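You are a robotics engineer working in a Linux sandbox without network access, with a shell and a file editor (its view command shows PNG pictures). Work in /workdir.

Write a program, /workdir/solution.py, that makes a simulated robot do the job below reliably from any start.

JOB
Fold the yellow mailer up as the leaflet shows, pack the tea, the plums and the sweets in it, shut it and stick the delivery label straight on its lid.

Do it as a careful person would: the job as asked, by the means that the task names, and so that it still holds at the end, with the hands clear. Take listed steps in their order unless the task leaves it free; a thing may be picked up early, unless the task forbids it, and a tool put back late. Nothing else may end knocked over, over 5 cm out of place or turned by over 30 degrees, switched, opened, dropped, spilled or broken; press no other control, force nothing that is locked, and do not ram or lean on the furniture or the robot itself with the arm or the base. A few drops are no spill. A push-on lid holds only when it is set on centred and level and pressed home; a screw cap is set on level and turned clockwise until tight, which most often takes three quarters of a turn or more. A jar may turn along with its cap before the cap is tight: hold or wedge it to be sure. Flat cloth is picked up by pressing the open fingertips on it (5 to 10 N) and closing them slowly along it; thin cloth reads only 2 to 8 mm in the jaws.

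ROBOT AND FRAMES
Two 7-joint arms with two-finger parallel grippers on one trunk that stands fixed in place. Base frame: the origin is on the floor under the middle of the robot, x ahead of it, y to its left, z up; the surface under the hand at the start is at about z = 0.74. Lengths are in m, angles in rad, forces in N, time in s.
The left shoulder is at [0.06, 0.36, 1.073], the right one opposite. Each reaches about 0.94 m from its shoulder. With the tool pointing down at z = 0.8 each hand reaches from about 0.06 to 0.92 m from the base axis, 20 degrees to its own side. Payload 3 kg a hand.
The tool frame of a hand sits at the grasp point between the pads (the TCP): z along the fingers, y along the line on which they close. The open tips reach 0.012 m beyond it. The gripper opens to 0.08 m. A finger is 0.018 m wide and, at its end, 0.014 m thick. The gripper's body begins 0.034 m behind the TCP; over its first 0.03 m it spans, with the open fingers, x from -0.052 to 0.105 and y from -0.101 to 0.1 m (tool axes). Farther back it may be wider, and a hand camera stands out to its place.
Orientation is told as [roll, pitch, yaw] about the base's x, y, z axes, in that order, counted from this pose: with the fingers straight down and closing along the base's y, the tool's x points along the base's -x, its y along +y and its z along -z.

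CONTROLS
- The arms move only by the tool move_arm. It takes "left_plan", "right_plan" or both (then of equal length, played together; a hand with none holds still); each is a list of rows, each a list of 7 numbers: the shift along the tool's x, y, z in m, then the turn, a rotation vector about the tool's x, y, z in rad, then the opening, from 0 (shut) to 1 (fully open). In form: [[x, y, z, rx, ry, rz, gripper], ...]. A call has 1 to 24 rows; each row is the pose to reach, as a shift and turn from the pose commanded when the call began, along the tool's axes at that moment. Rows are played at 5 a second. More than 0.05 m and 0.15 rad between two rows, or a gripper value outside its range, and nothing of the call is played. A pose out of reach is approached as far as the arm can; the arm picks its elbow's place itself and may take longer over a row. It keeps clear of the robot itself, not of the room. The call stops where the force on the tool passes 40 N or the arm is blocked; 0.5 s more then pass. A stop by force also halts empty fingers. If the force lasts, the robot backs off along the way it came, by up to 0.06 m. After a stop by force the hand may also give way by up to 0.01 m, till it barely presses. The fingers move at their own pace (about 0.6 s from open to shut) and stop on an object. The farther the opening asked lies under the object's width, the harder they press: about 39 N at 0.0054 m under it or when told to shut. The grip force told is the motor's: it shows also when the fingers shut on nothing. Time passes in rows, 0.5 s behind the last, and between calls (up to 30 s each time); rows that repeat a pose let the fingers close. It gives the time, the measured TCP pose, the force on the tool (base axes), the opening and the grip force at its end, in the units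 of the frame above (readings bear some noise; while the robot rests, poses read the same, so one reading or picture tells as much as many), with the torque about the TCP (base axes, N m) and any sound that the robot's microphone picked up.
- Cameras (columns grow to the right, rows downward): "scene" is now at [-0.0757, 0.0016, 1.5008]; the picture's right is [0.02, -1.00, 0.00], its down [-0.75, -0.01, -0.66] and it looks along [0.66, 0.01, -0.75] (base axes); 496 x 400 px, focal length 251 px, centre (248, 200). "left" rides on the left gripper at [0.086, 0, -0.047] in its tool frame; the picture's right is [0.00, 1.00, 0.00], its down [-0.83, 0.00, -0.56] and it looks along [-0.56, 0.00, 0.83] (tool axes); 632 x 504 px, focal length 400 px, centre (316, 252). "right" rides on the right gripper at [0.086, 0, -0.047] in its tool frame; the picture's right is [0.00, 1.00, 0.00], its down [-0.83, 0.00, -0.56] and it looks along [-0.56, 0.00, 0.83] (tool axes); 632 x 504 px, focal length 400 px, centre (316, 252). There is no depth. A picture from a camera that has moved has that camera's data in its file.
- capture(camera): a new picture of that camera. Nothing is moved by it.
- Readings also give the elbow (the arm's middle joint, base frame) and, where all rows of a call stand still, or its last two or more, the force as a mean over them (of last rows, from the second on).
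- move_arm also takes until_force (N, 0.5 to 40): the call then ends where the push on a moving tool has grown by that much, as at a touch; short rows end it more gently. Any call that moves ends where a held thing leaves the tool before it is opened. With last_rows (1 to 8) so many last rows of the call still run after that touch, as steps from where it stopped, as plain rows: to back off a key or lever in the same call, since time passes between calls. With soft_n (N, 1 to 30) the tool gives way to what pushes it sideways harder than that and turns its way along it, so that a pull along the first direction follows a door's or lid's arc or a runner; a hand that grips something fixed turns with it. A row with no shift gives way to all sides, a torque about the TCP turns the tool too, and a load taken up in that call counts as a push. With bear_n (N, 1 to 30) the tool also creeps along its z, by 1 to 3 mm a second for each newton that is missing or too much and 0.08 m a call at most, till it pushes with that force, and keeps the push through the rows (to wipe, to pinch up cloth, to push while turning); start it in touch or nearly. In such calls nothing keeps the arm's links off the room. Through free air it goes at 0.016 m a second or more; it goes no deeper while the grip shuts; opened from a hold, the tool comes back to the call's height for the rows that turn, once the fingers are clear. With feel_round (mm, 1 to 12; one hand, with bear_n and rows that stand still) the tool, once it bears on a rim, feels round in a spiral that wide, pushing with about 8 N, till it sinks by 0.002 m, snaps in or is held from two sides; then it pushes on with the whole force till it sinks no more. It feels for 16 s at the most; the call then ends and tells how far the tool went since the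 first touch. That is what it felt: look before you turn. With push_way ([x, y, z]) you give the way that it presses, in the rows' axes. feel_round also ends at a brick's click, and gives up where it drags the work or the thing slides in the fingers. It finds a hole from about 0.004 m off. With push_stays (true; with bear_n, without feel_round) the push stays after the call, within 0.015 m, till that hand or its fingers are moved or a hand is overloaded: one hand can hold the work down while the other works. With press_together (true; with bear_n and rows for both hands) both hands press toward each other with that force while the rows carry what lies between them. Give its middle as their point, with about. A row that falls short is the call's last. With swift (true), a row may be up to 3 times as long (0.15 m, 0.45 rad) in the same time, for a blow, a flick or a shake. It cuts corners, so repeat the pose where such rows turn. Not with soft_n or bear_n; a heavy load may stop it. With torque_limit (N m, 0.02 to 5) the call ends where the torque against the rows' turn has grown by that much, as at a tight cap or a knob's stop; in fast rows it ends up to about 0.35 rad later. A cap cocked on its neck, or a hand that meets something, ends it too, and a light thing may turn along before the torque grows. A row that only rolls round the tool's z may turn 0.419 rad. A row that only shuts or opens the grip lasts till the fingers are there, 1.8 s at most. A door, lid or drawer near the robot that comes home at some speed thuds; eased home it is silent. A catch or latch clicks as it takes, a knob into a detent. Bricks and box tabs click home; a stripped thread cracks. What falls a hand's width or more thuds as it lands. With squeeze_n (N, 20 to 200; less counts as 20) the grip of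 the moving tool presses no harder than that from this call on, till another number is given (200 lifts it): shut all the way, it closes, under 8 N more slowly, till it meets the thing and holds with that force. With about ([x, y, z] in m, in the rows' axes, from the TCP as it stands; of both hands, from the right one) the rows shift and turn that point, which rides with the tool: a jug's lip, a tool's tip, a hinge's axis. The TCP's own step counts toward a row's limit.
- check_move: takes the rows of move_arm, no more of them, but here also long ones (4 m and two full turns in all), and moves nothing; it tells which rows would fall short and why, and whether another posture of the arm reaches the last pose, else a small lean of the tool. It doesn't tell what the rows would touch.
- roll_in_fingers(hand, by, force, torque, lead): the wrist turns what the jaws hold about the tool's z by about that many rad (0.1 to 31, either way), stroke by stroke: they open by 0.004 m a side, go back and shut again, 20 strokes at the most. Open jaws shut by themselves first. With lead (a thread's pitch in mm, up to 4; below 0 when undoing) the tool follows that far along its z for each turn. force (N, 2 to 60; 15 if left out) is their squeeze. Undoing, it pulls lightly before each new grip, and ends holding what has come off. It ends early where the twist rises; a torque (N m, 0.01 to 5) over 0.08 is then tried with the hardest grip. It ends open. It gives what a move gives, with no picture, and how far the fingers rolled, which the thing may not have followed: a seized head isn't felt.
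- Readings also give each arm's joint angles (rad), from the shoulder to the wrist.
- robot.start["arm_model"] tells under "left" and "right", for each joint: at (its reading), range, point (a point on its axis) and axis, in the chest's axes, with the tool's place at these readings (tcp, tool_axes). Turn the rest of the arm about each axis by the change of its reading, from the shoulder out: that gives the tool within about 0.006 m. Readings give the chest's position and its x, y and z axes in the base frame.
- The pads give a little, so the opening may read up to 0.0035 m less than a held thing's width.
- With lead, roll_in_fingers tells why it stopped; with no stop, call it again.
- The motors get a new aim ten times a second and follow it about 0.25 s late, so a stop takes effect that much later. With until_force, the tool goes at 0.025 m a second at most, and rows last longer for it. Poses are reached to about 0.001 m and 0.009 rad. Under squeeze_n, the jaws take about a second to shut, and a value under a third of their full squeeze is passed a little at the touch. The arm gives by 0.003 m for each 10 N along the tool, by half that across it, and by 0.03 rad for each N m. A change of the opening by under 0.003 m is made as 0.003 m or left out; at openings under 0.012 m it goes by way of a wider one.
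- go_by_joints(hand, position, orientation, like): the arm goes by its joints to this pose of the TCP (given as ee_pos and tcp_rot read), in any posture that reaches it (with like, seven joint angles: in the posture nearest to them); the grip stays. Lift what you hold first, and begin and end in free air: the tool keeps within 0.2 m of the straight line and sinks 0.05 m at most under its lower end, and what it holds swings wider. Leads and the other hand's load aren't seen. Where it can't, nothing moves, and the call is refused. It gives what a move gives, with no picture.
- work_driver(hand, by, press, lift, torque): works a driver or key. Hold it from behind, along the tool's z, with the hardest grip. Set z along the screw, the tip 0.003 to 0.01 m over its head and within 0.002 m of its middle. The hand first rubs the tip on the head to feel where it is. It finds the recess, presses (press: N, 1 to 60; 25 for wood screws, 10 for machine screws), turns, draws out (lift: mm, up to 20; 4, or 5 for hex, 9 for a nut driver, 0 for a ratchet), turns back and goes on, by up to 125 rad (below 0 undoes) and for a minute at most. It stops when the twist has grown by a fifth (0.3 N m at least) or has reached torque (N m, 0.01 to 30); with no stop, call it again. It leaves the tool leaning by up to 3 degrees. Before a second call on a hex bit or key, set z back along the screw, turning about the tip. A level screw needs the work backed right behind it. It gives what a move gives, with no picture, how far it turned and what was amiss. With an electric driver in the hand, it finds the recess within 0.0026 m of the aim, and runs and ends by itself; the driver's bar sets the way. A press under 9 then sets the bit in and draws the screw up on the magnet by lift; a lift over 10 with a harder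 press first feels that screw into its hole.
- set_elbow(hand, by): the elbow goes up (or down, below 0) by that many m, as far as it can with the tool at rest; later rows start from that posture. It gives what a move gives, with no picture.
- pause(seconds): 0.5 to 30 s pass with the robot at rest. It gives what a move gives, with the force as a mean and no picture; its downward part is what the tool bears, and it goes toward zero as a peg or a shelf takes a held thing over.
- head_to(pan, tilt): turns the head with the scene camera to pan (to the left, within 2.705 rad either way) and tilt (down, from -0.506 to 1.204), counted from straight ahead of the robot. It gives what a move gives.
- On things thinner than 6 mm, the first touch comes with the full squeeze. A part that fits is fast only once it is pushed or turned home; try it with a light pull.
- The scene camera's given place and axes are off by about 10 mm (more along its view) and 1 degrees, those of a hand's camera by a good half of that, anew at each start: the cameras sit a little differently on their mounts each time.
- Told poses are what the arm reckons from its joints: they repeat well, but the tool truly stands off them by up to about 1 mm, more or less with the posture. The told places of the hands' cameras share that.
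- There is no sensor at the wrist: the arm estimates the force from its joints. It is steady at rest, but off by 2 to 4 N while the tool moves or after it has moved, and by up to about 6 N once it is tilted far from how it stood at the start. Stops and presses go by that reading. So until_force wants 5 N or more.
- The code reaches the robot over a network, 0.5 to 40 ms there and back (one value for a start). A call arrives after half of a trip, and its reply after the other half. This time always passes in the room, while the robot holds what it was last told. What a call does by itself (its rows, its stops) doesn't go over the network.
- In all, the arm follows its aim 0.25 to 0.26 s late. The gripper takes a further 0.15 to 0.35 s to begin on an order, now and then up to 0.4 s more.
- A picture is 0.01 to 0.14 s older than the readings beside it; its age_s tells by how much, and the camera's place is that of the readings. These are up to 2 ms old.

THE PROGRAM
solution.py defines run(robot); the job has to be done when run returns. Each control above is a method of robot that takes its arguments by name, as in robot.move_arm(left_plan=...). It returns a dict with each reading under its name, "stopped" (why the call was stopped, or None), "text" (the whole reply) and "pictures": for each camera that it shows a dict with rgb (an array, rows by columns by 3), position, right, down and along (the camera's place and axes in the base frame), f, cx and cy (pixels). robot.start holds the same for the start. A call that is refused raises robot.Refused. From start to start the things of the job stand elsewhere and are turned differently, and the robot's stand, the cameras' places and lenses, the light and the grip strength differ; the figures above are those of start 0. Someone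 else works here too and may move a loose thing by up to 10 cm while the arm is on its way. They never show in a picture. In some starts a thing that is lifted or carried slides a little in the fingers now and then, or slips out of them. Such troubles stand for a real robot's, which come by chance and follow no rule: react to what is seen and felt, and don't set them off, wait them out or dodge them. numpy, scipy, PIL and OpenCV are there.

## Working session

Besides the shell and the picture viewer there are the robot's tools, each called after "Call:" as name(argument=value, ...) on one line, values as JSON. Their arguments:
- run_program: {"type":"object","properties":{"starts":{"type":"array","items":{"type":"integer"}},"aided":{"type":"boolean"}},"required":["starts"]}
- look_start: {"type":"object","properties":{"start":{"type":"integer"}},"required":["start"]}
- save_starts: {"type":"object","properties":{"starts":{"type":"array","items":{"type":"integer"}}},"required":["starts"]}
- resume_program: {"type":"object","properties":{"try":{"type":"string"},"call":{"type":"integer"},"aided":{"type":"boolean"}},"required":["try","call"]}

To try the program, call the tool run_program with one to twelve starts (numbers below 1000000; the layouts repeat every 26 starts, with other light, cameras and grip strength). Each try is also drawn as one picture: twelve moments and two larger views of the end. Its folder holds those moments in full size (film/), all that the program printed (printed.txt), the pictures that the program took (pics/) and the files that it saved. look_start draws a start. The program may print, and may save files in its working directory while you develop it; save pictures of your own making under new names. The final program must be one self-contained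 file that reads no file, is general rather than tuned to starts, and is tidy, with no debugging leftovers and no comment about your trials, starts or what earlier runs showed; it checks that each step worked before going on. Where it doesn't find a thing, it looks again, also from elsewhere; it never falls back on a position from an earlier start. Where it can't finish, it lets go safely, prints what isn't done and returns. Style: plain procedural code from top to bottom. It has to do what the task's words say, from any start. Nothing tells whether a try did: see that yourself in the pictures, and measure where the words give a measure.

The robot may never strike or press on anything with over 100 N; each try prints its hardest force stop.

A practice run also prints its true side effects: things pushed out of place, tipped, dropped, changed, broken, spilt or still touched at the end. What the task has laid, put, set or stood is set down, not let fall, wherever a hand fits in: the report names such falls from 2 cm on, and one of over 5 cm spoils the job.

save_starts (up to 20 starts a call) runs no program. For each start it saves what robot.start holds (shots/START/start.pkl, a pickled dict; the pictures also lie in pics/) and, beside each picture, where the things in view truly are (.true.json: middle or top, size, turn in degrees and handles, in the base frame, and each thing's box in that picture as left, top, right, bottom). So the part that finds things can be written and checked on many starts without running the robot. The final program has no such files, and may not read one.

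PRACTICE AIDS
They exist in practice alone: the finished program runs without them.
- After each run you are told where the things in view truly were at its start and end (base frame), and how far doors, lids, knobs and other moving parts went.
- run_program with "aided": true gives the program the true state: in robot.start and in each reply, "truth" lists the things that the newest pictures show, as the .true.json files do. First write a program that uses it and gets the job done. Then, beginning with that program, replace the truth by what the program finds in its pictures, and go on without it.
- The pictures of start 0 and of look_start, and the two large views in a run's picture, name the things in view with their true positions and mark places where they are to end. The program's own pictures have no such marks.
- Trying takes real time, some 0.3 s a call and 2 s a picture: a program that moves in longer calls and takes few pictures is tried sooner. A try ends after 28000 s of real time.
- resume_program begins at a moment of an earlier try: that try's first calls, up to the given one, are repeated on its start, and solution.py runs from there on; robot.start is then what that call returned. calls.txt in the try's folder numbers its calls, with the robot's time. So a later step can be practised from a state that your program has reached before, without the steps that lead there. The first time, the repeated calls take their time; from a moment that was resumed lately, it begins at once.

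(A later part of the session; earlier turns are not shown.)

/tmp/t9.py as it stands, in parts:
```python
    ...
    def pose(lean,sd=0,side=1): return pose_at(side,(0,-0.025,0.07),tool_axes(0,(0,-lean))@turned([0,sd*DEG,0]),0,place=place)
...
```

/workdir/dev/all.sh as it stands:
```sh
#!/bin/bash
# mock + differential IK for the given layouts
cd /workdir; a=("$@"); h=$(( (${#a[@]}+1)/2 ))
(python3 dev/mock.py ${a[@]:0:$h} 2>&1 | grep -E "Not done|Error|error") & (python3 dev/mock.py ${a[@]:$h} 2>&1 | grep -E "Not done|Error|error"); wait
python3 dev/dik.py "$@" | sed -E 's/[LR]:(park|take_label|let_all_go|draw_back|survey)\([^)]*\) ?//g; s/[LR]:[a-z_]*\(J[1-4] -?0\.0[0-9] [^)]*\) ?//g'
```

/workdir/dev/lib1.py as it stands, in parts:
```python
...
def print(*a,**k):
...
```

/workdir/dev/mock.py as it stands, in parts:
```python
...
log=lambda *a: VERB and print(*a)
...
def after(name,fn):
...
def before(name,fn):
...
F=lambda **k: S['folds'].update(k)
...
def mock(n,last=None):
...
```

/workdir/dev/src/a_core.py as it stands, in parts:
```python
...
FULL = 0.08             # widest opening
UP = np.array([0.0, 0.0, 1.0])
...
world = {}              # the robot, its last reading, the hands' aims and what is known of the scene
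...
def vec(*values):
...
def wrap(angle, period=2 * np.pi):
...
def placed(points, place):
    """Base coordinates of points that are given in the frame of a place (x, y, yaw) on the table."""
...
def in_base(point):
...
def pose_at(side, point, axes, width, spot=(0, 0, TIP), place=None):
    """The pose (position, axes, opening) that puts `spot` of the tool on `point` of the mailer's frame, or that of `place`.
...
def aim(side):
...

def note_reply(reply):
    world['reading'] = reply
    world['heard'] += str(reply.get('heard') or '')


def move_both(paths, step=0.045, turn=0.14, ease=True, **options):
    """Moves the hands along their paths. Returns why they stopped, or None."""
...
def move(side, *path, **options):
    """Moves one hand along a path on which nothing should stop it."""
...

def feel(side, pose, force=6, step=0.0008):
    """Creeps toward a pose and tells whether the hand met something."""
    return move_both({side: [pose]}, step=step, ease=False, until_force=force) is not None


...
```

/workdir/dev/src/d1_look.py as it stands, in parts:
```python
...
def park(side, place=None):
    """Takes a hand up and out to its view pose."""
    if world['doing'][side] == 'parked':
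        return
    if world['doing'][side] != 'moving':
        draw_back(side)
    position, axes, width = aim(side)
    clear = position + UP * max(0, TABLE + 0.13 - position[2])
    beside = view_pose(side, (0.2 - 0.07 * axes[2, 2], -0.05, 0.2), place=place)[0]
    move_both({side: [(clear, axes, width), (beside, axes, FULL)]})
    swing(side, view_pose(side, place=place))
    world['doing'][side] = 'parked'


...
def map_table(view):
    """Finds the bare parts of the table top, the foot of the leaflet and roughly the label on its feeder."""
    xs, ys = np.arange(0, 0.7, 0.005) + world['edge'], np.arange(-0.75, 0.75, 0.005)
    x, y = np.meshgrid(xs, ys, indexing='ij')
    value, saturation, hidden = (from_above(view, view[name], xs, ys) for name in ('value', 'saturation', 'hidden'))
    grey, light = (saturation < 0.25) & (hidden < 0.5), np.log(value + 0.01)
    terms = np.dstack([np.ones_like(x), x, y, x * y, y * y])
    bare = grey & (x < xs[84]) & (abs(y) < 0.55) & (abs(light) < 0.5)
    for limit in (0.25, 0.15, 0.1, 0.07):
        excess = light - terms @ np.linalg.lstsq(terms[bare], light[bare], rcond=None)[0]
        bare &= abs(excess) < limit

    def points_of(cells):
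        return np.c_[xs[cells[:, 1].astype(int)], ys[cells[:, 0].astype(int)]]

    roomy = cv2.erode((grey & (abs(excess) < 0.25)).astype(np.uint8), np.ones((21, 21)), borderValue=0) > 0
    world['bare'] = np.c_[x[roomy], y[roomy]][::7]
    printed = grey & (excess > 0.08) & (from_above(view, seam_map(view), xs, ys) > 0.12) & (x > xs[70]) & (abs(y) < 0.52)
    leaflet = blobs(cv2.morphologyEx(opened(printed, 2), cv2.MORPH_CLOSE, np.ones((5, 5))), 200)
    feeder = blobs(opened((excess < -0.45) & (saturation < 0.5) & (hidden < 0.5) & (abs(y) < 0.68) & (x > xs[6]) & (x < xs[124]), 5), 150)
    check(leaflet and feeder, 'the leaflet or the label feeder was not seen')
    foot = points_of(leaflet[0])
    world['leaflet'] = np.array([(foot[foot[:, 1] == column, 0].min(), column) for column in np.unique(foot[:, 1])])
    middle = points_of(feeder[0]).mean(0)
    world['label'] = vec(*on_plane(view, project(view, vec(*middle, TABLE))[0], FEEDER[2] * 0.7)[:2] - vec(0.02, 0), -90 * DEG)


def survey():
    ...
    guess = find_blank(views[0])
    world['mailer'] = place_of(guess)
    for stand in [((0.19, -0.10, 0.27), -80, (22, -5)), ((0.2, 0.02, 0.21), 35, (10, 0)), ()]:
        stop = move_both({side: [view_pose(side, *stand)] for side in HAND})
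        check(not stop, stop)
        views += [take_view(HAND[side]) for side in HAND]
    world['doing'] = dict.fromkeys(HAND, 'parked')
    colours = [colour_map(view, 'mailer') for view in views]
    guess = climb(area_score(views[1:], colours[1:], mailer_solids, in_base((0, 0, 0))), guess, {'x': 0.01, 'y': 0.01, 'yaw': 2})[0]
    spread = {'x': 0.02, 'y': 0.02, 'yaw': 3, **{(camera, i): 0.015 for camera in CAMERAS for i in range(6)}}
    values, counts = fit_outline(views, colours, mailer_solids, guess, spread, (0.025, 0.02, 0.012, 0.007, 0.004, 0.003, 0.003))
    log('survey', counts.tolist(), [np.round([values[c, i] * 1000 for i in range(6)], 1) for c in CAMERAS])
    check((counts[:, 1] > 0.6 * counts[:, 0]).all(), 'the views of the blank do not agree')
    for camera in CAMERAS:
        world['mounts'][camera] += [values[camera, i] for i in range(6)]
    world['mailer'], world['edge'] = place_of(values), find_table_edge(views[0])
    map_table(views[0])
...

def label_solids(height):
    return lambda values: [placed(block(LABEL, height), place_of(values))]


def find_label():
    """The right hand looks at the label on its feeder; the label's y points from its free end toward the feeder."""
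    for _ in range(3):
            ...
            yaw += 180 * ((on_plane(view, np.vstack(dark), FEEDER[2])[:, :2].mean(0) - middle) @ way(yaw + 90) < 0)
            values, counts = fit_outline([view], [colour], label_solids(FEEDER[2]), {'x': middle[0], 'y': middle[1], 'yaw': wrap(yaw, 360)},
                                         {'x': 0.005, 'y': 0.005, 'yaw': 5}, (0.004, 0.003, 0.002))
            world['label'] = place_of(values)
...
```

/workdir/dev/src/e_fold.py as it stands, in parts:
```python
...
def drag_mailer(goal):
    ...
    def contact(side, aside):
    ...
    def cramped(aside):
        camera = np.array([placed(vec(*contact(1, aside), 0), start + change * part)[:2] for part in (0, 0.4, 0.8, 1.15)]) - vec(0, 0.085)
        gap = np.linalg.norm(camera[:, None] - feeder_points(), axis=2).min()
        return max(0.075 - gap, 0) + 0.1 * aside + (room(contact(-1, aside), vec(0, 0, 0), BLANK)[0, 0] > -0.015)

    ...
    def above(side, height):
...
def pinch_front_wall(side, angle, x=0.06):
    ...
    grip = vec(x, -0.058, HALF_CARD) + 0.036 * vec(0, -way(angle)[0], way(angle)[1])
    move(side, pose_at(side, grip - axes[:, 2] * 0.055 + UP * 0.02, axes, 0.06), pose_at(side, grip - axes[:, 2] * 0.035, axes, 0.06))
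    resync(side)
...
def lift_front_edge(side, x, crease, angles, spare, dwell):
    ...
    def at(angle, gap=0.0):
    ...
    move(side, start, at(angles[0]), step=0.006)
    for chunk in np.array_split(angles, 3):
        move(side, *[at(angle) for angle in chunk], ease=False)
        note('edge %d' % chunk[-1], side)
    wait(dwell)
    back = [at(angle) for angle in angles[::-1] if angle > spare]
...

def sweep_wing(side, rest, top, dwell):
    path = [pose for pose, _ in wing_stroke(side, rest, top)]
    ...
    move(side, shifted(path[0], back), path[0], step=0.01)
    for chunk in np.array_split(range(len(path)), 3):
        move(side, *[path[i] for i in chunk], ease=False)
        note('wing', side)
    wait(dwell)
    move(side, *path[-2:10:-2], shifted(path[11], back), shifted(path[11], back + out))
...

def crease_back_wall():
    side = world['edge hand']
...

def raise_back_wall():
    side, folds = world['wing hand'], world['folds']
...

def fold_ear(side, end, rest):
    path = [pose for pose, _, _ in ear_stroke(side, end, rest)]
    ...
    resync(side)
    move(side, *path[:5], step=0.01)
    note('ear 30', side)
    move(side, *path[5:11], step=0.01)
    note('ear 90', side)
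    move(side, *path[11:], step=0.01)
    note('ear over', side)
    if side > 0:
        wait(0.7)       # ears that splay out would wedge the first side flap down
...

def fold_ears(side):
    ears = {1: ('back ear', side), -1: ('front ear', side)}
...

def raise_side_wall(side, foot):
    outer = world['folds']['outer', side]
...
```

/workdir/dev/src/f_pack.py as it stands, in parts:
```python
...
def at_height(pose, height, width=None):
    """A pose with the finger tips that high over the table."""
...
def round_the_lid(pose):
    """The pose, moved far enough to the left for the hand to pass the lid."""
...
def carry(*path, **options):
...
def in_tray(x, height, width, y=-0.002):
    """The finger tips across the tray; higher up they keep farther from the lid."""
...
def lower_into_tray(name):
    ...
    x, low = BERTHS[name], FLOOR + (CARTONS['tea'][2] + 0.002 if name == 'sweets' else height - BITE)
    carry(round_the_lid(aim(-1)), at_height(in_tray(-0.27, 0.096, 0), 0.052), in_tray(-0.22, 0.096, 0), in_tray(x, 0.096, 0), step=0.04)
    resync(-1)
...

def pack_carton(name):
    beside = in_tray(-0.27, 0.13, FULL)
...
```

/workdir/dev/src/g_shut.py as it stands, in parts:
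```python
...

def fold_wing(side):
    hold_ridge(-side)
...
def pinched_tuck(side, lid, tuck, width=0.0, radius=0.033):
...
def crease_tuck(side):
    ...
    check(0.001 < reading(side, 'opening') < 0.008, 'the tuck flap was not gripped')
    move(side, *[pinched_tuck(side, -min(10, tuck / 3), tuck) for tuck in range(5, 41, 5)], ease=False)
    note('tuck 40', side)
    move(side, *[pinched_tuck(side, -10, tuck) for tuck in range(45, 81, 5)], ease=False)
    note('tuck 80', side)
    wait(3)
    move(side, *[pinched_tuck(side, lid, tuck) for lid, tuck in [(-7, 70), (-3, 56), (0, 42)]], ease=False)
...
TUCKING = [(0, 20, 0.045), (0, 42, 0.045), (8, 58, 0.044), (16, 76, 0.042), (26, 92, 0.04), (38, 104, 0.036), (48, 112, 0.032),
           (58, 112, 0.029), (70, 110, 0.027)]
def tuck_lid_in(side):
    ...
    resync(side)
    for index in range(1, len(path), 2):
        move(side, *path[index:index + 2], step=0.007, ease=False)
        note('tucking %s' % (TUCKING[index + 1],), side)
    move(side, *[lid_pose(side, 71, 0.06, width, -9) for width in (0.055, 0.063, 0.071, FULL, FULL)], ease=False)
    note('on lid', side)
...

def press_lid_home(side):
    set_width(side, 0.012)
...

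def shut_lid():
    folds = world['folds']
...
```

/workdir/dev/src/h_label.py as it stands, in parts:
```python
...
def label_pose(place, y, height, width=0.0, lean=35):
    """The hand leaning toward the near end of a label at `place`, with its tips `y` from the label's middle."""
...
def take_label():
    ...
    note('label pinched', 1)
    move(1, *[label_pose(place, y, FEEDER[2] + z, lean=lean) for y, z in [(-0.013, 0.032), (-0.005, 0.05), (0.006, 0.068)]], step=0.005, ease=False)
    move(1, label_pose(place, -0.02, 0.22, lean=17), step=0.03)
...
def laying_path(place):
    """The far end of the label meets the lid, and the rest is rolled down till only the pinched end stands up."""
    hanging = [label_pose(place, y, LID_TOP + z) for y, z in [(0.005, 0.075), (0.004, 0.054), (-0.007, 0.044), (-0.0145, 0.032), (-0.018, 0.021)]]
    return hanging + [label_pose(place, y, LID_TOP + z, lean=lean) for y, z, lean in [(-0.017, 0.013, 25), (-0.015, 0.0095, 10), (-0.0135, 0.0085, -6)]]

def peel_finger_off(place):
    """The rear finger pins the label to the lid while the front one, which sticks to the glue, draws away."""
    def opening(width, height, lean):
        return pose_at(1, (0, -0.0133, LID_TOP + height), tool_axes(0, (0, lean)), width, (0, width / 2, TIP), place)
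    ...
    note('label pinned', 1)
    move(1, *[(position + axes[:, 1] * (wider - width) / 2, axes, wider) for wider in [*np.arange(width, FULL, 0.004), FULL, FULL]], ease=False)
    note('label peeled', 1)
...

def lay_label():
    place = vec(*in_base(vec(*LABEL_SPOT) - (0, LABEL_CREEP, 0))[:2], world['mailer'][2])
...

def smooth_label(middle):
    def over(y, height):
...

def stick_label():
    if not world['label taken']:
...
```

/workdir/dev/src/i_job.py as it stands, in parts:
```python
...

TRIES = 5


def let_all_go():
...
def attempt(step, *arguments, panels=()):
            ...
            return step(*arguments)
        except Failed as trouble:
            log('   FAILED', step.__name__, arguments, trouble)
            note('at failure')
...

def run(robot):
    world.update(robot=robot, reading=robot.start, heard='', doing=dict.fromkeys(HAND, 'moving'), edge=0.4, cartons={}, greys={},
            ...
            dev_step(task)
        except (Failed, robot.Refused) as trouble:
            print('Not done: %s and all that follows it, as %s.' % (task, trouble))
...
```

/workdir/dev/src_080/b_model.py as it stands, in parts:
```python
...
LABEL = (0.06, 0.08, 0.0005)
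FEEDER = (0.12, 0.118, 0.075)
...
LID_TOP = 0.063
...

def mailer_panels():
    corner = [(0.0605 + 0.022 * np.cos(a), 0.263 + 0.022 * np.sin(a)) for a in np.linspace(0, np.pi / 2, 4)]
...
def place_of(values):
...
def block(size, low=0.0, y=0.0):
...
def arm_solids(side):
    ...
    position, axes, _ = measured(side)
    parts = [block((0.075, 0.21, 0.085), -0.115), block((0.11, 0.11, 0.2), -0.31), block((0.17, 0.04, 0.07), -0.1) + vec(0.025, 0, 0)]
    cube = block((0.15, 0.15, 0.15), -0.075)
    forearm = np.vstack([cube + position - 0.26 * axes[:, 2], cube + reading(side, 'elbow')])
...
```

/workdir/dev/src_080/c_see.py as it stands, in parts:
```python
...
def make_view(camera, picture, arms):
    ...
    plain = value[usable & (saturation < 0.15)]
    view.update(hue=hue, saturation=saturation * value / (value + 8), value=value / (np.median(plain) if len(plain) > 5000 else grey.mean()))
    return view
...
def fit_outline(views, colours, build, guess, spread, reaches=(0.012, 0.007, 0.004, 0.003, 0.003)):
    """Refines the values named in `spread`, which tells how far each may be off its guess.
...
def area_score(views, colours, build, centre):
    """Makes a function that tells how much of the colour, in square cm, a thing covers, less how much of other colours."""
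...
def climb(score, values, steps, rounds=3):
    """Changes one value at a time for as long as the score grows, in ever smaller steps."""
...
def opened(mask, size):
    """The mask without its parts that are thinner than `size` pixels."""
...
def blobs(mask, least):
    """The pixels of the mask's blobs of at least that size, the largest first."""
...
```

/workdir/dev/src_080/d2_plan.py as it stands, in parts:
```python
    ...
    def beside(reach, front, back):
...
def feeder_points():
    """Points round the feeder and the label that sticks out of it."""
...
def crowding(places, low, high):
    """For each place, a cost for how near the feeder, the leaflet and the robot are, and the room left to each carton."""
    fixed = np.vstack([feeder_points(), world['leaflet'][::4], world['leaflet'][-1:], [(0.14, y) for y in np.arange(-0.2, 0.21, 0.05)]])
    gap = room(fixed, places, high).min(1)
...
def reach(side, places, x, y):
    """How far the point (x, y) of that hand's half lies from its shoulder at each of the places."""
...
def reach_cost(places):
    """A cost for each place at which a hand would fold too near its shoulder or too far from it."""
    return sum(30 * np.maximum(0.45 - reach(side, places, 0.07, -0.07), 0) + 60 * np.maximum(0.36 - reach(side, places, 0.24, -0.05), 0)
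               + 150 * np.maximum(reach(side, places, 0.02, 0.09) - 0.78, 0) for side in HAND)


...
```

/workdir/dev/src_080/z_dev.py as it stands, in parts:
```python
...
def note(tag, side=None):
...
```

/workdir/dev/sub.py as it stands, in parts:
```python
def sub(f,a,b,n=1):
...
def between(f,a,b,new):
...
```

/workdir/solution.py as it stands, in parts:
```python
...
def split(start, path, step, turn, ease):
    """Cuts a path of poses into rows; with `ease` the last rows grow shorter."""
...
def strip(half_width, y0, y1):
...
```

```bash
cd /workdir && python3 - <<'EOF'
exec(open('dev/sub.py').read())
sub('d1_look.py', '''    """Takes a hand up and out to its view pose."""''', '''    """Takes a hand up and out to its view pose; from the table's edge, where the arm is cramped, it only goes up before it swings."""''')
sub('d1_look.py', "    move_both({side: [(clear, axes, width), (beside, axes, FULL)]})", """    if position[0] < world['edge'] + 0.06 and world['folds']['back'] < 45:
        beside[:2] = position[:2]
    move_both({side: [(clear, axes, width), (beside, axes, FULL)]})""")
EOF
sed -n 60,140p dev/mock.py
```

```text
        world['mounts']=keep
        return s.reply(pictures={camera:{**pic,'rgb':im}})
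def after(name,fn):
    f=globals()[name]
    def wrapped(*a,**k):
        r=f(*a,**k); fn(*a); return r
    globals()[name]=wrapped
def before(name,fn):
    f=globals()[name]
    def wrapped(*a,**k):
        fn(*a); return f(*a,**k)
    globals()[name]=wrapped
F=lambda **k: S['folds'].update(k)
before('drag_mailer',lambda g:(S.update(m=g.copy()),S.update(drags=S['drags']+1)))
after('lift_front_edge',lambda side,x,c,*a: F(back=20) if c>0 else F(front=74))
before('look',lambda *p:S.update(m=world['mailer'].copy()) if inspect.stack(0)[2].function in('slide_mailer',) or inspect.stack(0)[3].function=='slide_mailer' else None)
after('sweep_wing',lambda *a:F(back=72))
is_packed=lambda n:True
after('fold_ear',lambda side,end,r:S['folds'].update({(('back ear' if end>0 else 'front ear'),side):82,'back':63,'front':63}))
after('raise_side_wall',lambda side,f:S['folds'].update({('outer',side):41,('inner',side):46,'front':max(72,S['folds']['front'])}))
after('roll_side_wall',lambda side:S['folds'].update(dict.fromkeys(['front','back',('outer',side),('inner',side),('top',side),('front ear',side),('back ear',side)],89)))
after('take_label',lambda:None)
before('draw_walls_upright',lambda side:F(front=89,back=88))
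is_on_feeder=lambda:False
label_on_lid=lambda:(vec(0.02,0,0),0)
before('pick_carton',lambda n:S.update(held=CARTONS[n][0]))
after('set_aside',lambda n,*a:(S['c'].update({n:world['cartons'][n]}),S.update(held=0,aside=S['aside']+[n])))
def packed(*p):
    if np.linalg.norm(in_mailer(p[-1][0])[:2])<0.06:
        n=[k for k in CARTONS if abs(BERTHS[k]-in_mailer(p[-1][0])[0])<0.002][0]; S['c'][n]=vec(*in_base((BERTHS[n],0,0))[:2],S['m'][2]); S['held']=0
after('carry',packed)
before('look',lambda *p:[S['folds'].update({k:92}) for k in p if k[0]=='wing'])
after('press_lid_home',lambda s:F(lid=91,tuck=90))
def dev_look(views,panels,values,fit):
    true={**S['folds'],**values_of(S['m'])}
    log('look',panels,round(fit,2),{nm(k):round(values[k]-true[k],3) for k in true if abs(values[k]-true[k])>(0.001 if k in('x','y') else 2)})
    return {**values,**true}
def mock(n,last=None):
    l=L[str(n)]; POSES.clear(); P['last']=last
    S.update(l=l,m=vec(*l['m'][:2],l['m'][2]*DEG),folds=dict.fromkeys([*PANELS,'rock'],0.0),c={k:vec(*l[k][:2],l[k][2]*DEG) for k in CARTONS},held=0,pics=0,drags=0,aside=[])
    r=Mock(n); t0=time.time(); CALLS[0]=0; run(r)
    print(n,'t=%.0f calls=%d pics=%d drags=%d'%(r.t,CALLS[0],S['pics'],S['drags']),S['aside'],'hand',world['edge hand'],world['wing hand'],'E',np.round(world['edge place'][:2],2),'G',np.round(world['wing place']/[1,1,DEG],2),'W',np.round(world['work place']/[1,1,DEG],2),'%.0fs'%(time.time()-t0))
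    pickle.dump(POSES,open(f'/tmp/mock/poses{n}.pkl','wb'))
if __name__=='__main__':
    for a in sys.argv[1:]: mock(int(a),os.environ.get('LAST'))
```

```bash
cd /workdir && python3 - <<'EOF'
exec(open('dev/sub.py').read())
sub('i_job.py', "TRIES = 5\n", "TRIES = 5\nTROUBLES = (Failed, ValueError, IndexError, cv2.error)      # the last three come of pictures in which nothing can be measured\n")
sub('i_job.py', "        except Failed as trouble:\n            log('   FAILED', step.__name__, arguments, trouble)", "        except TROUBLES as trouble:\n            log('   FAILED', step.__name__, arguments, repr(trouble))")
sub('i_job.py', "        except (Failed, robot.Refused) as trouble:", "        except (*TROUBLES, robot.Refused) as trouble:")
s=open('dev/mock.py').read()
s=s.replace("after('press_lid_home'","before('look',lambda *p:F(tuck=42) if p==('lid','tuck') else None)\nafter('press_lid_home'")
s=s.replace("inspect.stack(0)[2].function in('slide_mailer',) or inspect.stack(0)[3].function=='slide_mailer'","'slide_mailer' in [f.function for f in inspect.stack(0)]")
open('dev/mock.py','w').write(s)
open('dev/strip.py','w').write('''# builds the final solution.py from dev/src, without the dev harness
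import glob,re,ast,sys
src=''.join(open(f).read() for f in sorted(glob.glob('/workdir/dev/src/[a-y]*_*.py')))
lines=[l for l in src.split('\\n') if not re.match(r'\\s*(note\\(|log\\(|dev_\\w+\\(|values = dev_look\\()',l)]
out='\\n'.join(lines).rstrip()+'\\n'
ast.parse(out)
open(sys.argv[1] if len(sys.argv)>1 else '/workdir/solution.py','w').write(out)
print(len(out.split('\\n')),'lines')
''')
EOF
python3 dev/strip.py /tmp/final.py; python3 -m pyflakes /tmp/final.py 2>&1 | head; python3 - <<'EOF'
import ast,re
s=open('/tmp/final.py').read(); t=ast.parse(s)
names=[n.name for n in t.body if isinstance(n,(ast.FunctionDef,ast.ClassDef))]+[x.id for n in t.body if isinstance(n,ast.Assign) for x in n.targets if isinstance(x,ast.Name)]
print('unused',[n for n in names if len(re.findall(r'\b'+n+r'\b',s))<2])
print('long',[(i+1,len(l)) for i,l in enumerate(s.split('\n')) if len(l)>130])
print('nodoc',[n.name for n in t.body if isinstance(n,ast.FunctionDef) and not ast.get_docstring(n) and n.end_lineno-n.lineno>5])
EOF
timeout 550 dev/all.sh 0 17 21 25 2>&1 | cut -c1-300
```

```text
1877 lines
python3.13: No module named pyflakes
unused ['run']
long [(327, 134), (393, 141), (561, 134), (680, 138), (702, 132), (765, 140), (819, 136), (838, 136), (920, 138), (969, 134), (1496, 136), (1730, 148), (1738, 146), (1739, 152), (1750, 144)]
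nodoc ['mailer_panels', 'sweep_wing', 'crease_back_wall', 'raise_back_wall', 'fold_ear', 'fold_ears', 'raise_side_wall', 'pack_carton', 'fold_wing', 'press_lid_home', 'shut_lid', 'lay_label', 'smooth_label', 'stick_label', 'run']
0 
17 L:stand_over(J1 -0.93 J5=-1.5) L:pick_carton(J1 -1.02 J5=-1.5) L:set_aside(J1 -1.00 J5=-1.5) L:let_go(J1 -1.00 J5=-1.5) R:bear_down(J5 0.05 J5=2.8) L:lower_into_tray(J1 -7.01 J5=-1.4) R:hold_ridge(J5 0.01 J5=2.9) L:crease_tuck(J5 0.04 J5=-2.8)
21 
25 
```

```bash
cd /workdir && python3 - <<'EOF'
exec(open('dev/sub.py').read())
def doc(f,head,text): sub(f, head+"\n", head+'\n    """'+text+'"""\n')
doc('b_model.py',"def mailer_panels():","The panels of the blank by name; those of a side go by (name, side).")
doc('e_fold.py',"def sweep_wing(side, rest, top, dwell):","Gets a pad behind the lid's wing, carries the back wall round from `rest` to `top` and eases it back.")
doc('e_fold.py',"def crease_back_wall():","Gives the back crease a first bend at the table's edge, so that the lid stands off the table.")
doc('e_fold.py',"def raise_back_wall():","Bends the back wall well past upright, and slides the mailer to where the rest is done.")
doc('e_fold.py',"def fold_ear(side, end, rest):","Sweeps an ear round to its wall, which stands at `rest`, and eases it back.")
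doc('e_fold.py',"def fold_ears(side):","Folds the two ears of one side in while the other hand holds its side flap down.")
doc('e_fold.py',"def raise_side_wall(side, foot):","Takes the side flap between the fingers, as it lies or stands, and creases it.")
doc('f_pack.py',"def pack_carton(name):","Puts a carton in its berth; one that had to be gripped at a slant is first set down where it can be gripped upright.")
doc('g_shut.py',"def fold_wing(side):","Folds a wing round to the lid while the other hand holds the tray down.")
doc('g_shut.py',"def press_lid_home(side):","Presses the lid down near its front edge.")
doc('g_shut.py',"def shut_lid():","Brings the lid down with its wings and its tuck flap inside the walls.")
doc('h_label.py',"def lay_label():","Carries the label over the lid, square to the mailer, and lays it down.")
doc('h_label.py',"def smooth_label(middle):","Presses the label on along its length.")
doc('h_label.py',"def stick_label():","Takes the label, lays it on the lid, presses it on and sees that it lies straight.")
doc('i_job.py',"def run(robot):","Does the steps in their order; where one can't be done, lets go and tells what is left.")
# long lines
sub('b_model.py', "    parts = [block((0.075, 0.21, 0.085), -0.115), block((0.11, 0.11, 0.2), -0.31), block((0.17, 0.04, 0.07), -0.1) + vec(0.025, 0, 0)]",
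 "    parts = [block((0.075, 0.21, 0.085), -0.115), block((0.11, 0.11, 0.2), -0.31),\n             block((0.17, 0.04, 0.07), -0.1) + vec(0.025, 0, 0)]")
sub('c_see.py', "    view.update(hue=hue, saturation=saturation * value / (value + 8), value=value / (np.median(plain) if len(plain) > 5000 else grey.mean()))",
 "    light = np.median(plain) if len(plain) > 5000 else grey.mean()\n    view.update(hue=hue, saturation=saturation * value / (value + 8), value=value / light)")
sub('d1_look.py', '''    """Takes a hand up and out to its view pose; from the table's edge, where the arm is cramped, it only goes up before it swings."""''',
 '''    """Takes a hand up and out to its view pose. At the table's edge the arm is cramped, so it swings there from straight above."""''')
sub('d1_look.py', "    feeder = blobs(opened((excess < -0.45) & (saturation < 0.5) & (hidden < 0.5) & (abs(y) < 0.68) & (x > xs[6]) & (x < xs[124]), 5), 150)",
 "    dark = (excess < -0.45) & (saturation < 0.5) & (hidden < 0.5)\n    feeder = blobs(opened(dark & (abs(y) < 0.68) & (x > xs[6]) & (x < xs[124]), 5), 150)")
sub('d1_look.py', "    guess = climb(area_score(views[1:], colours[1:], mailer_solids, in_base((0, 0, 0))), guess, {'x': 0.01, 'y': 0.01, 'yaw': 2})[0]",
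 "    score = area_score(views[1:], colours[1:], mailer_solids, in_base((0, 0, 0)))\n    guess = climb(score, guess, {'x': 0.01, 'y': 0.01, 'yaw': 2})[0]")
sub('d1_look.py', """            values, counts = fit_outline([view], [colour], label_solids(FEEDER[2]), {'x': middle[0], 'y': middle[1], 'yaw': wrap(yaw, 360)},
                                         {'x': 0.005, 'y': 0.005, 'yaw': 5}, (0.004, 0.003, 0.002))""",
 """            guess, spread = {'x': middle[0], 'y': middle[1], 'yaw': wrap(yaw, 360)}, {'x': 0.005, 'y': 0.005, 'yaw': 5}
            values, counts = fit_outline([view], [colour], label_solids, guess, spread, (0.004, 0.003, 0.002))""")
sub('d1_look.py', """def label_solids(height):
    return lambda values: [placed(block(LABEL, height), place_of(values))]""", """def label_solids(values):
    return [placed(block(LABEL, FEEDER[2]), place_of(values))]""")
sub('d2_plan.py', "    fixed = np.vstack([feeder_points(), world['leaflet'][::4], world['leaflet'][-1:], [(0.14, y) for y in np.arange(-0.2, 0.21, 0.05)]])",
 "    stand = [(0.14, y) for y in np.arange(-0.2, 0.21, 0.05)]\n    fixed = np.vstack([feeder_points(), world['leaflet'][::4], world['leaflet'][-1:], stand])")
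sub('d2_plan.py', """    return sum(30 * np.maximum(0.45 - reach(side, places, 0.07, -0.07), 0) + 60 * np.maximum(0.36 - reach(side, places, 0.24, -0.05), 0)
""", """    return sum(30 * np.maximum(0.45 - reach(side, places, 0.07, -0.07), 0)
               + 60 * np.maximum(0.36 - reach(side, places, 0.24, -0.05), 0)
""")
sub('e_fold.py', "        camera = np.array([placed(vec(*contact(1, aside), 0), start + change * part)[:2] for part in (0, 0.4, 0.8, 1.15)]) - vec(0, 0.085)\n        gap = np.linalg.norm(camera[:, None] - feeder_points(), axis=2).min()",
 "        track = np.array([placed(vec(*contact(1, aside), 0), start + change * part)[:2] for part in (0, 0.4, 0.8, 1.15)])\n        gap = np.linalg.norm((track - vec(0, 0.085))[:, None] - feeder_points(), axis=2).min()")
sub('e_fold.py', "    move(side, pose_at(side, grip - axes[:, 2] * 0.055 + UP * 0.02, axes, 0.06), pose_at(side, grip - axes[:, 2] * 0.035, axes, 0.06))",
 "    move(side, *[pose_at(side, grip - axes[:, 2] * back + UP * up, axes, 0.06) for back, up in [(0.055, 0.02), (0.035, 0)]])")
sub('f_pack.py', "    carry(round_the_lid(aim(-1)), at_height(in_tray(-0.27, 0.096, 0), 0.052), in_tray(-0.22, 0.096, 0), in_tray(x, 0.096, 0), step=0.04)",
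 "    beside = at_height(in_tray(-0.27, 0.096, 0), 0.052)\n    carry(round_the_lid(aim(-1)), beside, in_tray(-0.22, 0.096, 0), in_tray(x, 0.096, 0), step=0.04)")
sub('h_label.py', "    move(1, *[label_pose(place, y, FEEDER[2] + z, lean=lean) for y, z in [(-0.013, 0.032), (-0.005, 0.05), (0.006, 0.068)]], step=0.005, ease=False)",
 "    peeling = [label_pose(place, y, FEEDER[2] + z, lean=lean) for y, z in [(-0.013, 0.032), (-0.005, 0.05), (0.006, 0.068)]]\n    move(1, *peeling, step=0.005, ease=False)")
between('h_label.py', "    hanging = [label_pose", "\n\ndef peel_finger_off", """    stages = [(0.005, 0.075, 35), (0.004, 0.054, 35), (-0.007, 0.044, 35), (-0.0145, 0.032, 35), (-0.018, 0.021, 35),
              (-0.017, 0.013, 25), (-0.015, 0.0095, 10), (-0.0135, 0.0085, -6)]
    return [label_pose(place, y, LID_TOP + z, lean=lean) for y, z, lean in stages]
""")
sub('h_label.py', "    move(1, *[(position + axes[:, 1] * (wider - width) / 2, axes, wider) for wider in [*np.arange(width, FULL, 0.004), FULL, FULL]], ease=False)",
 "    widths = [*np.arange(width, FULL, 0.004), FULL, FULL]\n    move(1, *[(position + axes[:, 1] * (wider - width) / 2, axes, wider) for wider in widths], ease=False)")
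# staged strokes
sub('a_core.py', "def feel(side, pose,", '''def move_in_stages(side, path, cuts, **options):
    """Moves along a path with a short halt at each cut, in which the card catches up."""
    for first, last in zip([0, *cuts], [*cuts, len(path)]):
        move(side, *path[first:last], **options)
        note('stage %d' % last, side)


def feel(side, pose,''')
sub('e_fold.py', """    for chunk in np.array_split(angles, 3):
        move(side, *[at(angle) for angle in chunk], ease=False)
        note('edge %d' % chunk[-1], side)
""", """    move_in_stages(side, [at(angle) for angle in angles], (10, 19), ease=False)
""")
sub('e_fold.py', """    for chunk in np.array_split(range(len(path)), 3):
        move(side, *[path[i] for i in chunk], ease=False)
        note('wing', side)
""", """    move_in_stages(side, path, (10, 20), ease=False)
""")
sub('e_fold.py', """    move(side, *path[:5], step=0.01)
    note('ear 30', side)
    move(side, *path[5:11], step=0.01)
    note('ear 90', side)
    move(side, *path[11:], step=0.01)
    note('ear over', side)
""", """    move_in_stages(side, path, (5, 11), step=0.01)
""")
sub('g_shut.py', """    move(side, *path[:5], step=0.01)
    note('wing 30', side)
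    move(side, *path[5:11], step=0.01)
    note('wing 90', side)
    move(side, *path[11:], path[-1], step=0.01)
    note('wing over', side)
""", """    move_in_stages(side, path + path[-1:], (5, 11), step=0.01)
""")
sub('g_shut.py', """    for index in range(1, len(path), 2):
        move(side, *path[index:index + 2], step=0.007, ease=False)
        note('tucking %s' % (TUCKING[index + 1],), side)
""", """    move_in_stages(side, path[1:], (2, 4, 6), step=0.007, ease=False)
""")
sub('g_shut.py', """    move(side, *[pinched_tuck(side, -min(10, tuck / 3), tuck) for tuck in range(5, 41, 5)], ease=False)
    note('tuck 40', side)
    move(side, *[pinched_tuck(side, -10, tuck) for tuck in range(45, 81, 5)], ease=False)
    note('tuck 80', side)
""", """    move_in_stages(side, [pinched_tuck(side, -min(10, tuck / 3), tuck) for tuck in range(5, 81, 5)], (8,), ease=False)
""")
sub('a_core.py', "note_reply", "keep_reply", 0)
sub('d1_look.py', "note_reply", "keep_reply", 0)
EOF
python3 - <<'EOF'
import numpy as np
print(len(np.arange(0,55,2)), len(np.concatenate([np.arange(0, 24, 3), np.arange(24, 135, 6)])))
for rest in (14,21,22,30,50,56): print(rest,len(np.concatenate([np.arange(rest, rest + 24, 3), np.arange(rest + 24, 131, 4)])))
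EOF
python3 dev/strip.py /tmp/final.py; sed -n '/^def seat_tabs/,/^def fold_side_wall/p' /tmp/final.py
```

```text
28 27
14 32
21 30
22 30
30 28
50 23
56 21
1900 lines
def seat_tabs(side, firmness):
    """Pinches the double wall flat, keeps the inner pad against it and presses the ridge with the palm till the tabs click."""
    def straddle(x, z, width=0.02):
        return pose_at(side, (x, -0.008, z), tool_axes(-90), width)

    def press(x, force):
        move(side, straddle(x, 0.012), step=0.0012)
        lack = np.clip((force - reading(side, 'force')[2]) * GIVE, 0, 0.005)
        move(side, *[straddle(x, 0.012 - lack)] * 4, step=0.0008)

    middle, world['heard'] = 0.094, ''
    move(side, straddle(middle, 0.021, 0.018), step=0.002)
    move(side, straddle(middle, 0.011, 0.018), step=0.0012)
    for push in firmness + vec(0, 0.0008, 0.0016, -0.001, 0.002):
        if 'click' in world['heard']:
            break
        move(side, straddle(middle, 0.0205, 0.018), step=0.002)
        set_width(side, 0, squeeze_n=60)
        middle = spot_now(side)[0]
        set_width(side, 0.02)
        move(side, straddle(middle + push, 0.0195), step=0.002)
        press(middle + push, 33)
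    if 'click' in world['heard']:
        move(side, straddle(middle, 0.02), step=0.002)
        press(middle, 32)
    move(side, straddle(middle, 0.022, 0.024), straddle(middle, 0.03, 0.024), straddle(middle, 0.09, 0.024), step=0.01)
    check('click' in world['heard'], 'the tabs did not click home')


def fold_side_wall(side):
```

```bash
cd /workdir && timeout 500 dev/all.sh 1 6 2>&1 | cut -c1-300; python3 dev/strip.py && rm -rf dev/src_081 && cp -r dev/src dev/src_081; grep -n -E "note|log\(|dev_|truth|\bP\b" solution.py; ls runs | cut -d_ -f2 | sort -u | tr '\n' ' '
```

```text
1 
6 L:move_in_stages(J5 -0.35 J5=-2.8)
1900 lines
420:    sharpness = cv2.morphologyEx(np.log(view['value'] + 0.1), cv2.MORPH_GRADIENT, np.ones((3, 3)))
675:    grey, light = (saturation < 0.25) & (hidden < 0.5), np.log(value + 0.01)
start0 start11 start111 start12 start13 start137 start17 start2 start22 start23 start24 start25 start26 start27 start28 start29 start30 start31 start32 start33 start34 start35 start36 start37 start38 start39 start40 start41 start42 start43 start44 start45 start46 start47 start48 start49 start5 start50 start51 start59 start6 start7 start8 start85 start9 
```

Call:
run_program(starts=[261,266,269,273,280,282,263,264,276,278,283,284])

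```text
start 261: the program ran to its end; ended at 992 s after 555 calls; force stops 1, the hardest at 40 N; side effects: none; picture: runs/081_start261/film.png
truly, at the start (base frame, m): yellow mailer middle [0.476, -0.002, 0.741], turned -68.0 degrees; tea middle [0.777, 0.216, 0.752], turned 145.0 degrees; yellow mailer inside top [0.48, -0.001, 0.743], turned -68.0 degrees; plums middle [0.676, 0.196, 0.751], turned 94.0 degrees; sweets middle [0.591, 0.322, 0.749], turned 145.0 degrees; delivery label middle [0.664, -0.417, 0.815], turned -76.0 degrees; yellow mailer left lid wing middle [0.598, 0.165, 0.741], turned to 0.0 degrees (shut 90.0, open 0.0); yellow mailer left back ear middle [0.511, 0.142, 0.741], turned to 0.0 degrees (shut 90.0, open 0.0); yellow mailer right inner wall middle [0.549, -0.184, 0.741], turned to 0.0 degrees (shut 90.0, open 0.0); yellow mailer right wall top middle [0.537, -0.153, 0.741], turned to 0.0 degrees (shut 90.0, open 0.0); yellow mailer lid middle [0.638, 0.063, 0.741], turned to -0.0 degrees (shut 90.0, open 0.0); yellow mailer left inner wall middle [0.403, 0.18, 0.741], turned to 0.0 degrees (shut 90.0, open 0.0); yellow mailer left wall top middle [0.415, 0.149, 0.741], turned to 0.0 degrees (shut 90.0, open 0.0); yellow mailer right outer wall middle [0.524, -0.122, 0.741], turned to -0.0 degrees (shut 90.0, open 0.0); yellow mailer tuck flap middle [0.715, 0.094, 0.741], turned to -0.0 degrees (shut 90.0, open 0.0); yellow mailer right back ear middle [0.601, -0.082, 0.741], turned to 0.0 degrees (shut 90.0, open 0.0)
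truly, at the end (base frame, m): delivery label middle [0.523, -0.025, 0.802], turned -97.0 degrees; yellow mailer right wall top middle [0.516, -0.099, 0.802], turned to 91.6 degrees (shut 90.0, open 0.0); yellow mailer left wall top middle [0.537, 0.09, 0.803], turned to 90.4 degrees (shut 90.0, open 0.0); yellow mailer right outer wall middle [0.516, -0.103, 0.772], turned to 89.6 degrees (shut 90.0, open 0.0); yellow mailer left outer wall middle [0.538, 0.093, 0.772], turned to 89.5 degrees (shut 90.0, open 0.0); yellow mailer right lid wing middle [0.518, -0.09, 0.778], turned to 92.8 degrees (shut 90.0, open 0.0); yellow mailer left lid wing middle [0.537, 0.08, 0.778], turned to 93.3 degrees (shut 90.0, open 0.0); yellow mailer right inner wall middle [0.517, -0.095, 0.772], turned to 87.7 degrees (shut 90.0, open 0.0); yellow mailer left inner wall middle [0.537, 0.086, 0.772], turned to 89.0 degrees (shut 90.0, open 0.0); yellow mailer lid middle [0.527, -0.005, 0.8], turned to 91.5 degrees (shut 90.0, open 0.0); yellow mailer front wall middle [0.469, 0.002, 0.772], turned to 89.4 degrees (shut 90.0, open 0.0); yellow mailer tuck flap middle [0.472, 0.001, 0.771], turned to 88.1 degrees (shut 90.0, open 0.0); yellow mailer back wall middle [0.583, -0.011, 0.772], turned to 90.9 degrees (shut 90.0, open 0.0); label feeder middle [0.706, -0.406, 0.777], turned -76.0 degrees
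truly, parts that move: yellow mailer left lid wing turns from 90 (shut) to 0 (open) degrees: 0 at the start, 0 to 166.7 on the way, 93.3 at the end; yellow mailer left back ear turns from 90 (shut) to 0 (open) degrees: 0 at the start, 0 to 159.6 on the way, 90 at the end; yellow mailer right inner wall turns from 90 (shut) to 0 (open) degrees: 0 at the start, 0 to 139.7 on the way, 87.7 at the end; yellow mailer right wall top turns from 90 (shut) to 0 (open) degrees: 0 at the start, -0.3 to 92.9 on the way, 91.6 at the end; yellow mailer lid turns from 90 (shut) to 0 (open) degrees: -0 at the start, -6.1 to 91.5 on the way, 91.5 at the end; yellow mailer left inner wall turns from 90 (shut) to 0 (open) degrees: 0 at the start, 0 to 140.4 on the way, 89 at the end; yellow mailer left wall top turns from 90 (shut) to 0 (open) degrees: 0 at the start, -0.3 to 91.9 on the way, 90.4 at the end; yellow mailer right outer wall turns from 90 (shut) to 0 (open) degrees: -0 at the start, -0.5 to 90.6 on the way, 89.6 at the end
Once more, as stopped in row 1 (left hand): the force on the tool passed its limit at 40 N (the readings are from after the stop); the commanded pose is now the measured one.
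Once more, as the front wall was not gripped.
The mailer is folded, packed, shut and labelled.

start 266: the program ran to its end; ended at 978 s after 549 calls; force stops 0; side effects: none; picture: runs/081_start266/film.png
truly, at the start (base frame, m): yellow mailer middle [0.479, 0.103, 0.741], turned -109.0 degrees; tea middle [0.709, 0.447, 0.752], turned 112.0 degrees; yellow mailer inside top [0.483, 0.102, 0.743], turned -109.0 degrees; plums middle [0.511, 0.381, 0.751], turned 112.0 degrees; sweets middle [0.675, 0.349, 0.749], turned -43.0 degrees; delivery label middle [0.64, -0.239, 0.815], turned -89.0 degrees; yellow mailer right back ear middle [0.522, -0.039, 0.741], turned to 0.0 degrees (shut 90.0, open 0.0); yellow mailer back wall middle [0.563, 0.074, 0.741], turned to -0.0 degrees (shut 90.0, open 0.0); yellow mailer right lid wing middle [0.609, -0.058, 0.741], turned to 0.0 degrees (shut 90.0, open 0.0); yellow mailer right outer wall middle [0.437, -0.019, 0.741], turned to -0.0 degrees (shut 90.0, open 0.0); yellow mailer lid middle [0.644, 0.046, 0.741], turned to -0.0 degrees (shut 90.0, open 0.0); yellow mailer right wall top middle [0.426, -0.051, 0.741], turned to 0.0 degrees (shut 90.0, open 0.0); yellow mailer right inner wall middle [0.415, -0.082, 0.741], turned to 0.0 degrees (shut 90.0, open 0.0); yellow mailer tuck flap middle [0.722, 0.019, 0.741], turned to -0.0 degrees (shut 90.0, open 0.0); yellow mailer right front ear middle [0.358, 0.018, 0.741], turned to -0.0 degrees (shut 90.0, open 0.0); yellow mailer front wall middle [0.397, 0.132, 0.741], turned to 0.0 degrees (shut 90.0, open 0.0)
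truly, at the end (base frame, m): delivery label middle [0.531, 0.162, 0.802], turned -103.0 degrees; yellow mailer right wall top middle [0.516, 0.087, 0.802], turned to 92.2 degrees (shut 90.0, open 0.0); yellow mailer left wall top middle [0.559, 0.273, 0.803], turned to 89.8 degrees (shut 90.0, open 0.0); yellow mailer right outer wall middle [0.515, 0.084, 0.772], turned to 89.6 degrees (shut 90.0, open 0.0); yellow mailer left outer wall middle [0.56, 0.276, 0.772], turned to 89.5 degrees (shut 90.0, open 0.0); yellow mailer right lid wing middle [0.519, 0.096, 0.778], turned to 92.0 degrees (shut 90.0, open 0.0); yellow mailer left lid wing middle [0.558, 0.264, 0.778], turned to 92.0 degrees (shut 90.0, open 0.0); yellow mailer right inner wall middle [0.517, 0.091, 0.772], turned to 87.1 degrees (shut 90.0, open 0.0); yellow mailer left inner wall middle [0.558, 0.269, 0.773], turned to 89.5 degrees (shut 90.0, open 0.0); yellow mailer lid middle [0.538, 0.18, 0.8], turned to 91.5 degrees (shut 90.0, open 0.0); yellow mailer front wall middle [0.481, 0.193, 0.772], turned to 89.4 degrees (shut 90.0, open 0.0); yellow mailer tuck flap middle [0.484, 0.192, 0.771], turned to 88.1 degrees (shut 90.0, open 0.0); yellow mailer back wall middle [0.593, 0.167, 0.772], turned to 90.9 degrees (shut 90.0, open 0.0); label feeder middle [0.683, -0.239, 0.777], turned -89.0 degrees
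truly, parts that move: yellow mailer right back ear turns from 90 (shut) to 0 (open) degrees: 0 at the start, 0 to 159.9 on the way, 89.9 at the end; yellow mailer back wall turns from 90 (shut) to 0 (open) degrees: -0 at the start, -0 to 92.4 on the way, 90.9 at the end; yellow mailer right lid wing turns from 90 (shut) to 0 (open) degrees: 0 at the start, 0 to 167.6 on the way, 92 at the end; yellow mailer right outer wall turns from 90 (shut) to 0 (open) degrees: -0 at the start, -0 to 90.5 on the way, 89.6 at the end; yellow mailer lid turns from 90 (shut) to 0 (open) degrees: -0 at the start, -6.9 to 91.5 on the way, 91.5 at the end; yellow mailer right wall top turns from 90 (shut) to 0 (open) degrees: 0 at the start, -0.3 to 93.4 on the way, 92.2 at the end; yellow mailer right inner wall turns from 90 (shut) to 0 (open) degrees: 0 at the start, 0 to 139.1 on the way, 87.1 at the end; yellow mailer tuck flap turns from 90 (shut) to 0 (open) degrees: -0 at the start, -0 to 111.3 on the way, 88.1 at the end
The mailer is folded, packed, shut and labelled.

start 269: the program ran to its end; ended at 952 s after 531 calls; force stops 0; side effects: none; picture: runs/081_start269/film.png
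truly, at the start (base frame, m): yellow mailer middle [0.377, 0.014, 0.741], turned -92.0 degrees; tea middle [0.65, 0.205, 0.752], turned 146.0 degrees; yellow mailer inside top [0.381, 0.014, 0.743], turned -92.0 degrees; plums middle [0.494, 0.244, 0.751], turned 18.0 degrees; sweets middle [0.529, 0.383, 0.749], turned -38.0 degrees; delivery label middle [0.579, -0.372, 0.815], turned -106.0 degrees; yellow mailer right lid wing middle [0.548, -0.102, 0.741], turned to 0.0 degrees (shut 90.0, open 0.0); yellow mailer tuck flap middle [0.634, 0.005, 0.741], turned to -0.0 degrees (shut 90.0, open 0.0); yellow mailer lid middle [0.551, 0.008, 0.741], turned to -0.0 degrees (shut 90.0, open 0.0); yellow mailer right back ear middle [0.459, -0.109, 0.741], turned to 0.0 degrees (shut 90.0, open 0.0); label feeder middle [0.621, -0.384, 0.777], turned -106.0 degrees; yellow mailer left lid wing middle [0.556, 0.117, 0.741], turned to 0.0 degrees (shut 90.0, open 0.0); yellow mailer left back ear middle [0.468, 0.131, 0.741], turned to 0.0 degrees (shut 90.0, open 0.0); leaflet middle [0.888, 0.02, 0.873], turned -70.0 degrees; yellow mailer back wall middle [0.465, 0.011, 0.741], turned to -0.0 degrees (shut 90.0, open 0.0); yellow mailer left inner wall middle [0.384, 0.21, 0.741], turned to 0.0 degrees (shut 90.0, open 0.0)
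truly, at the end (base frame, m): delivery label middle [0.529, 0.055, 0.802], turned -96.0 degrees; yellow mailer right wall top middle [0.522, -0.019, 0.803], turned to 89.7 degrees (shut 90.0, open 0.0); yellow mailer left wall top middle [0.542, 0.17, 0.802], turned to 90.5 degrees (shut 90.0, open 0.0); yellow mailer right outer wall middle [0.522, -0.023, 0.772], turned to 89.5 degrees (shut 90.0, open 0.0); yellow mailer left outer wall middle [0.542, 0.173, 0.772], turned to 89.5 degrees (shut 90.0, open 0.0); yellow mailer right lid wing middle [0.524, -0.01, 0.778], turned to 93.3 degrees (shut 90.0, open 0.0); yellow mailer right inner wall middle [0.522, -0.016, 0.773], turned to 89.6 degrees (shut 90.0, open 0.0); yellow mailer left lid wing middle [0.542, 0.161, 0.778], turned to 92.3 degrees (shut 90.0, open 0.0); yellow mailer left inner wall middle [0.542, 0.166, 0.772], turned to 88.8 degrees (shut 90.0, open 0.0); yellow mailer lid middle [0.533, 0.075, 0.8], turned to 91.5 degrees (shut 90.0, open 0.0); yellow mailer front wall middle [0.474, 0.081, 0.772], turned to 89.4 degrees (shut 90.0, open 0.0); yellow mailer tuck flap middle [0.478, 0.081, 0.771], turned to 88.1 degrees (shut 90.0, open 0.0); yellow mailer back wall middle [0.589, 0.069, 0.772], turned to 90.9 degrees (shut 90.0, open 0.0); label feeder middle [0.621, -0.384, 0.777], turned -106.0 degrees
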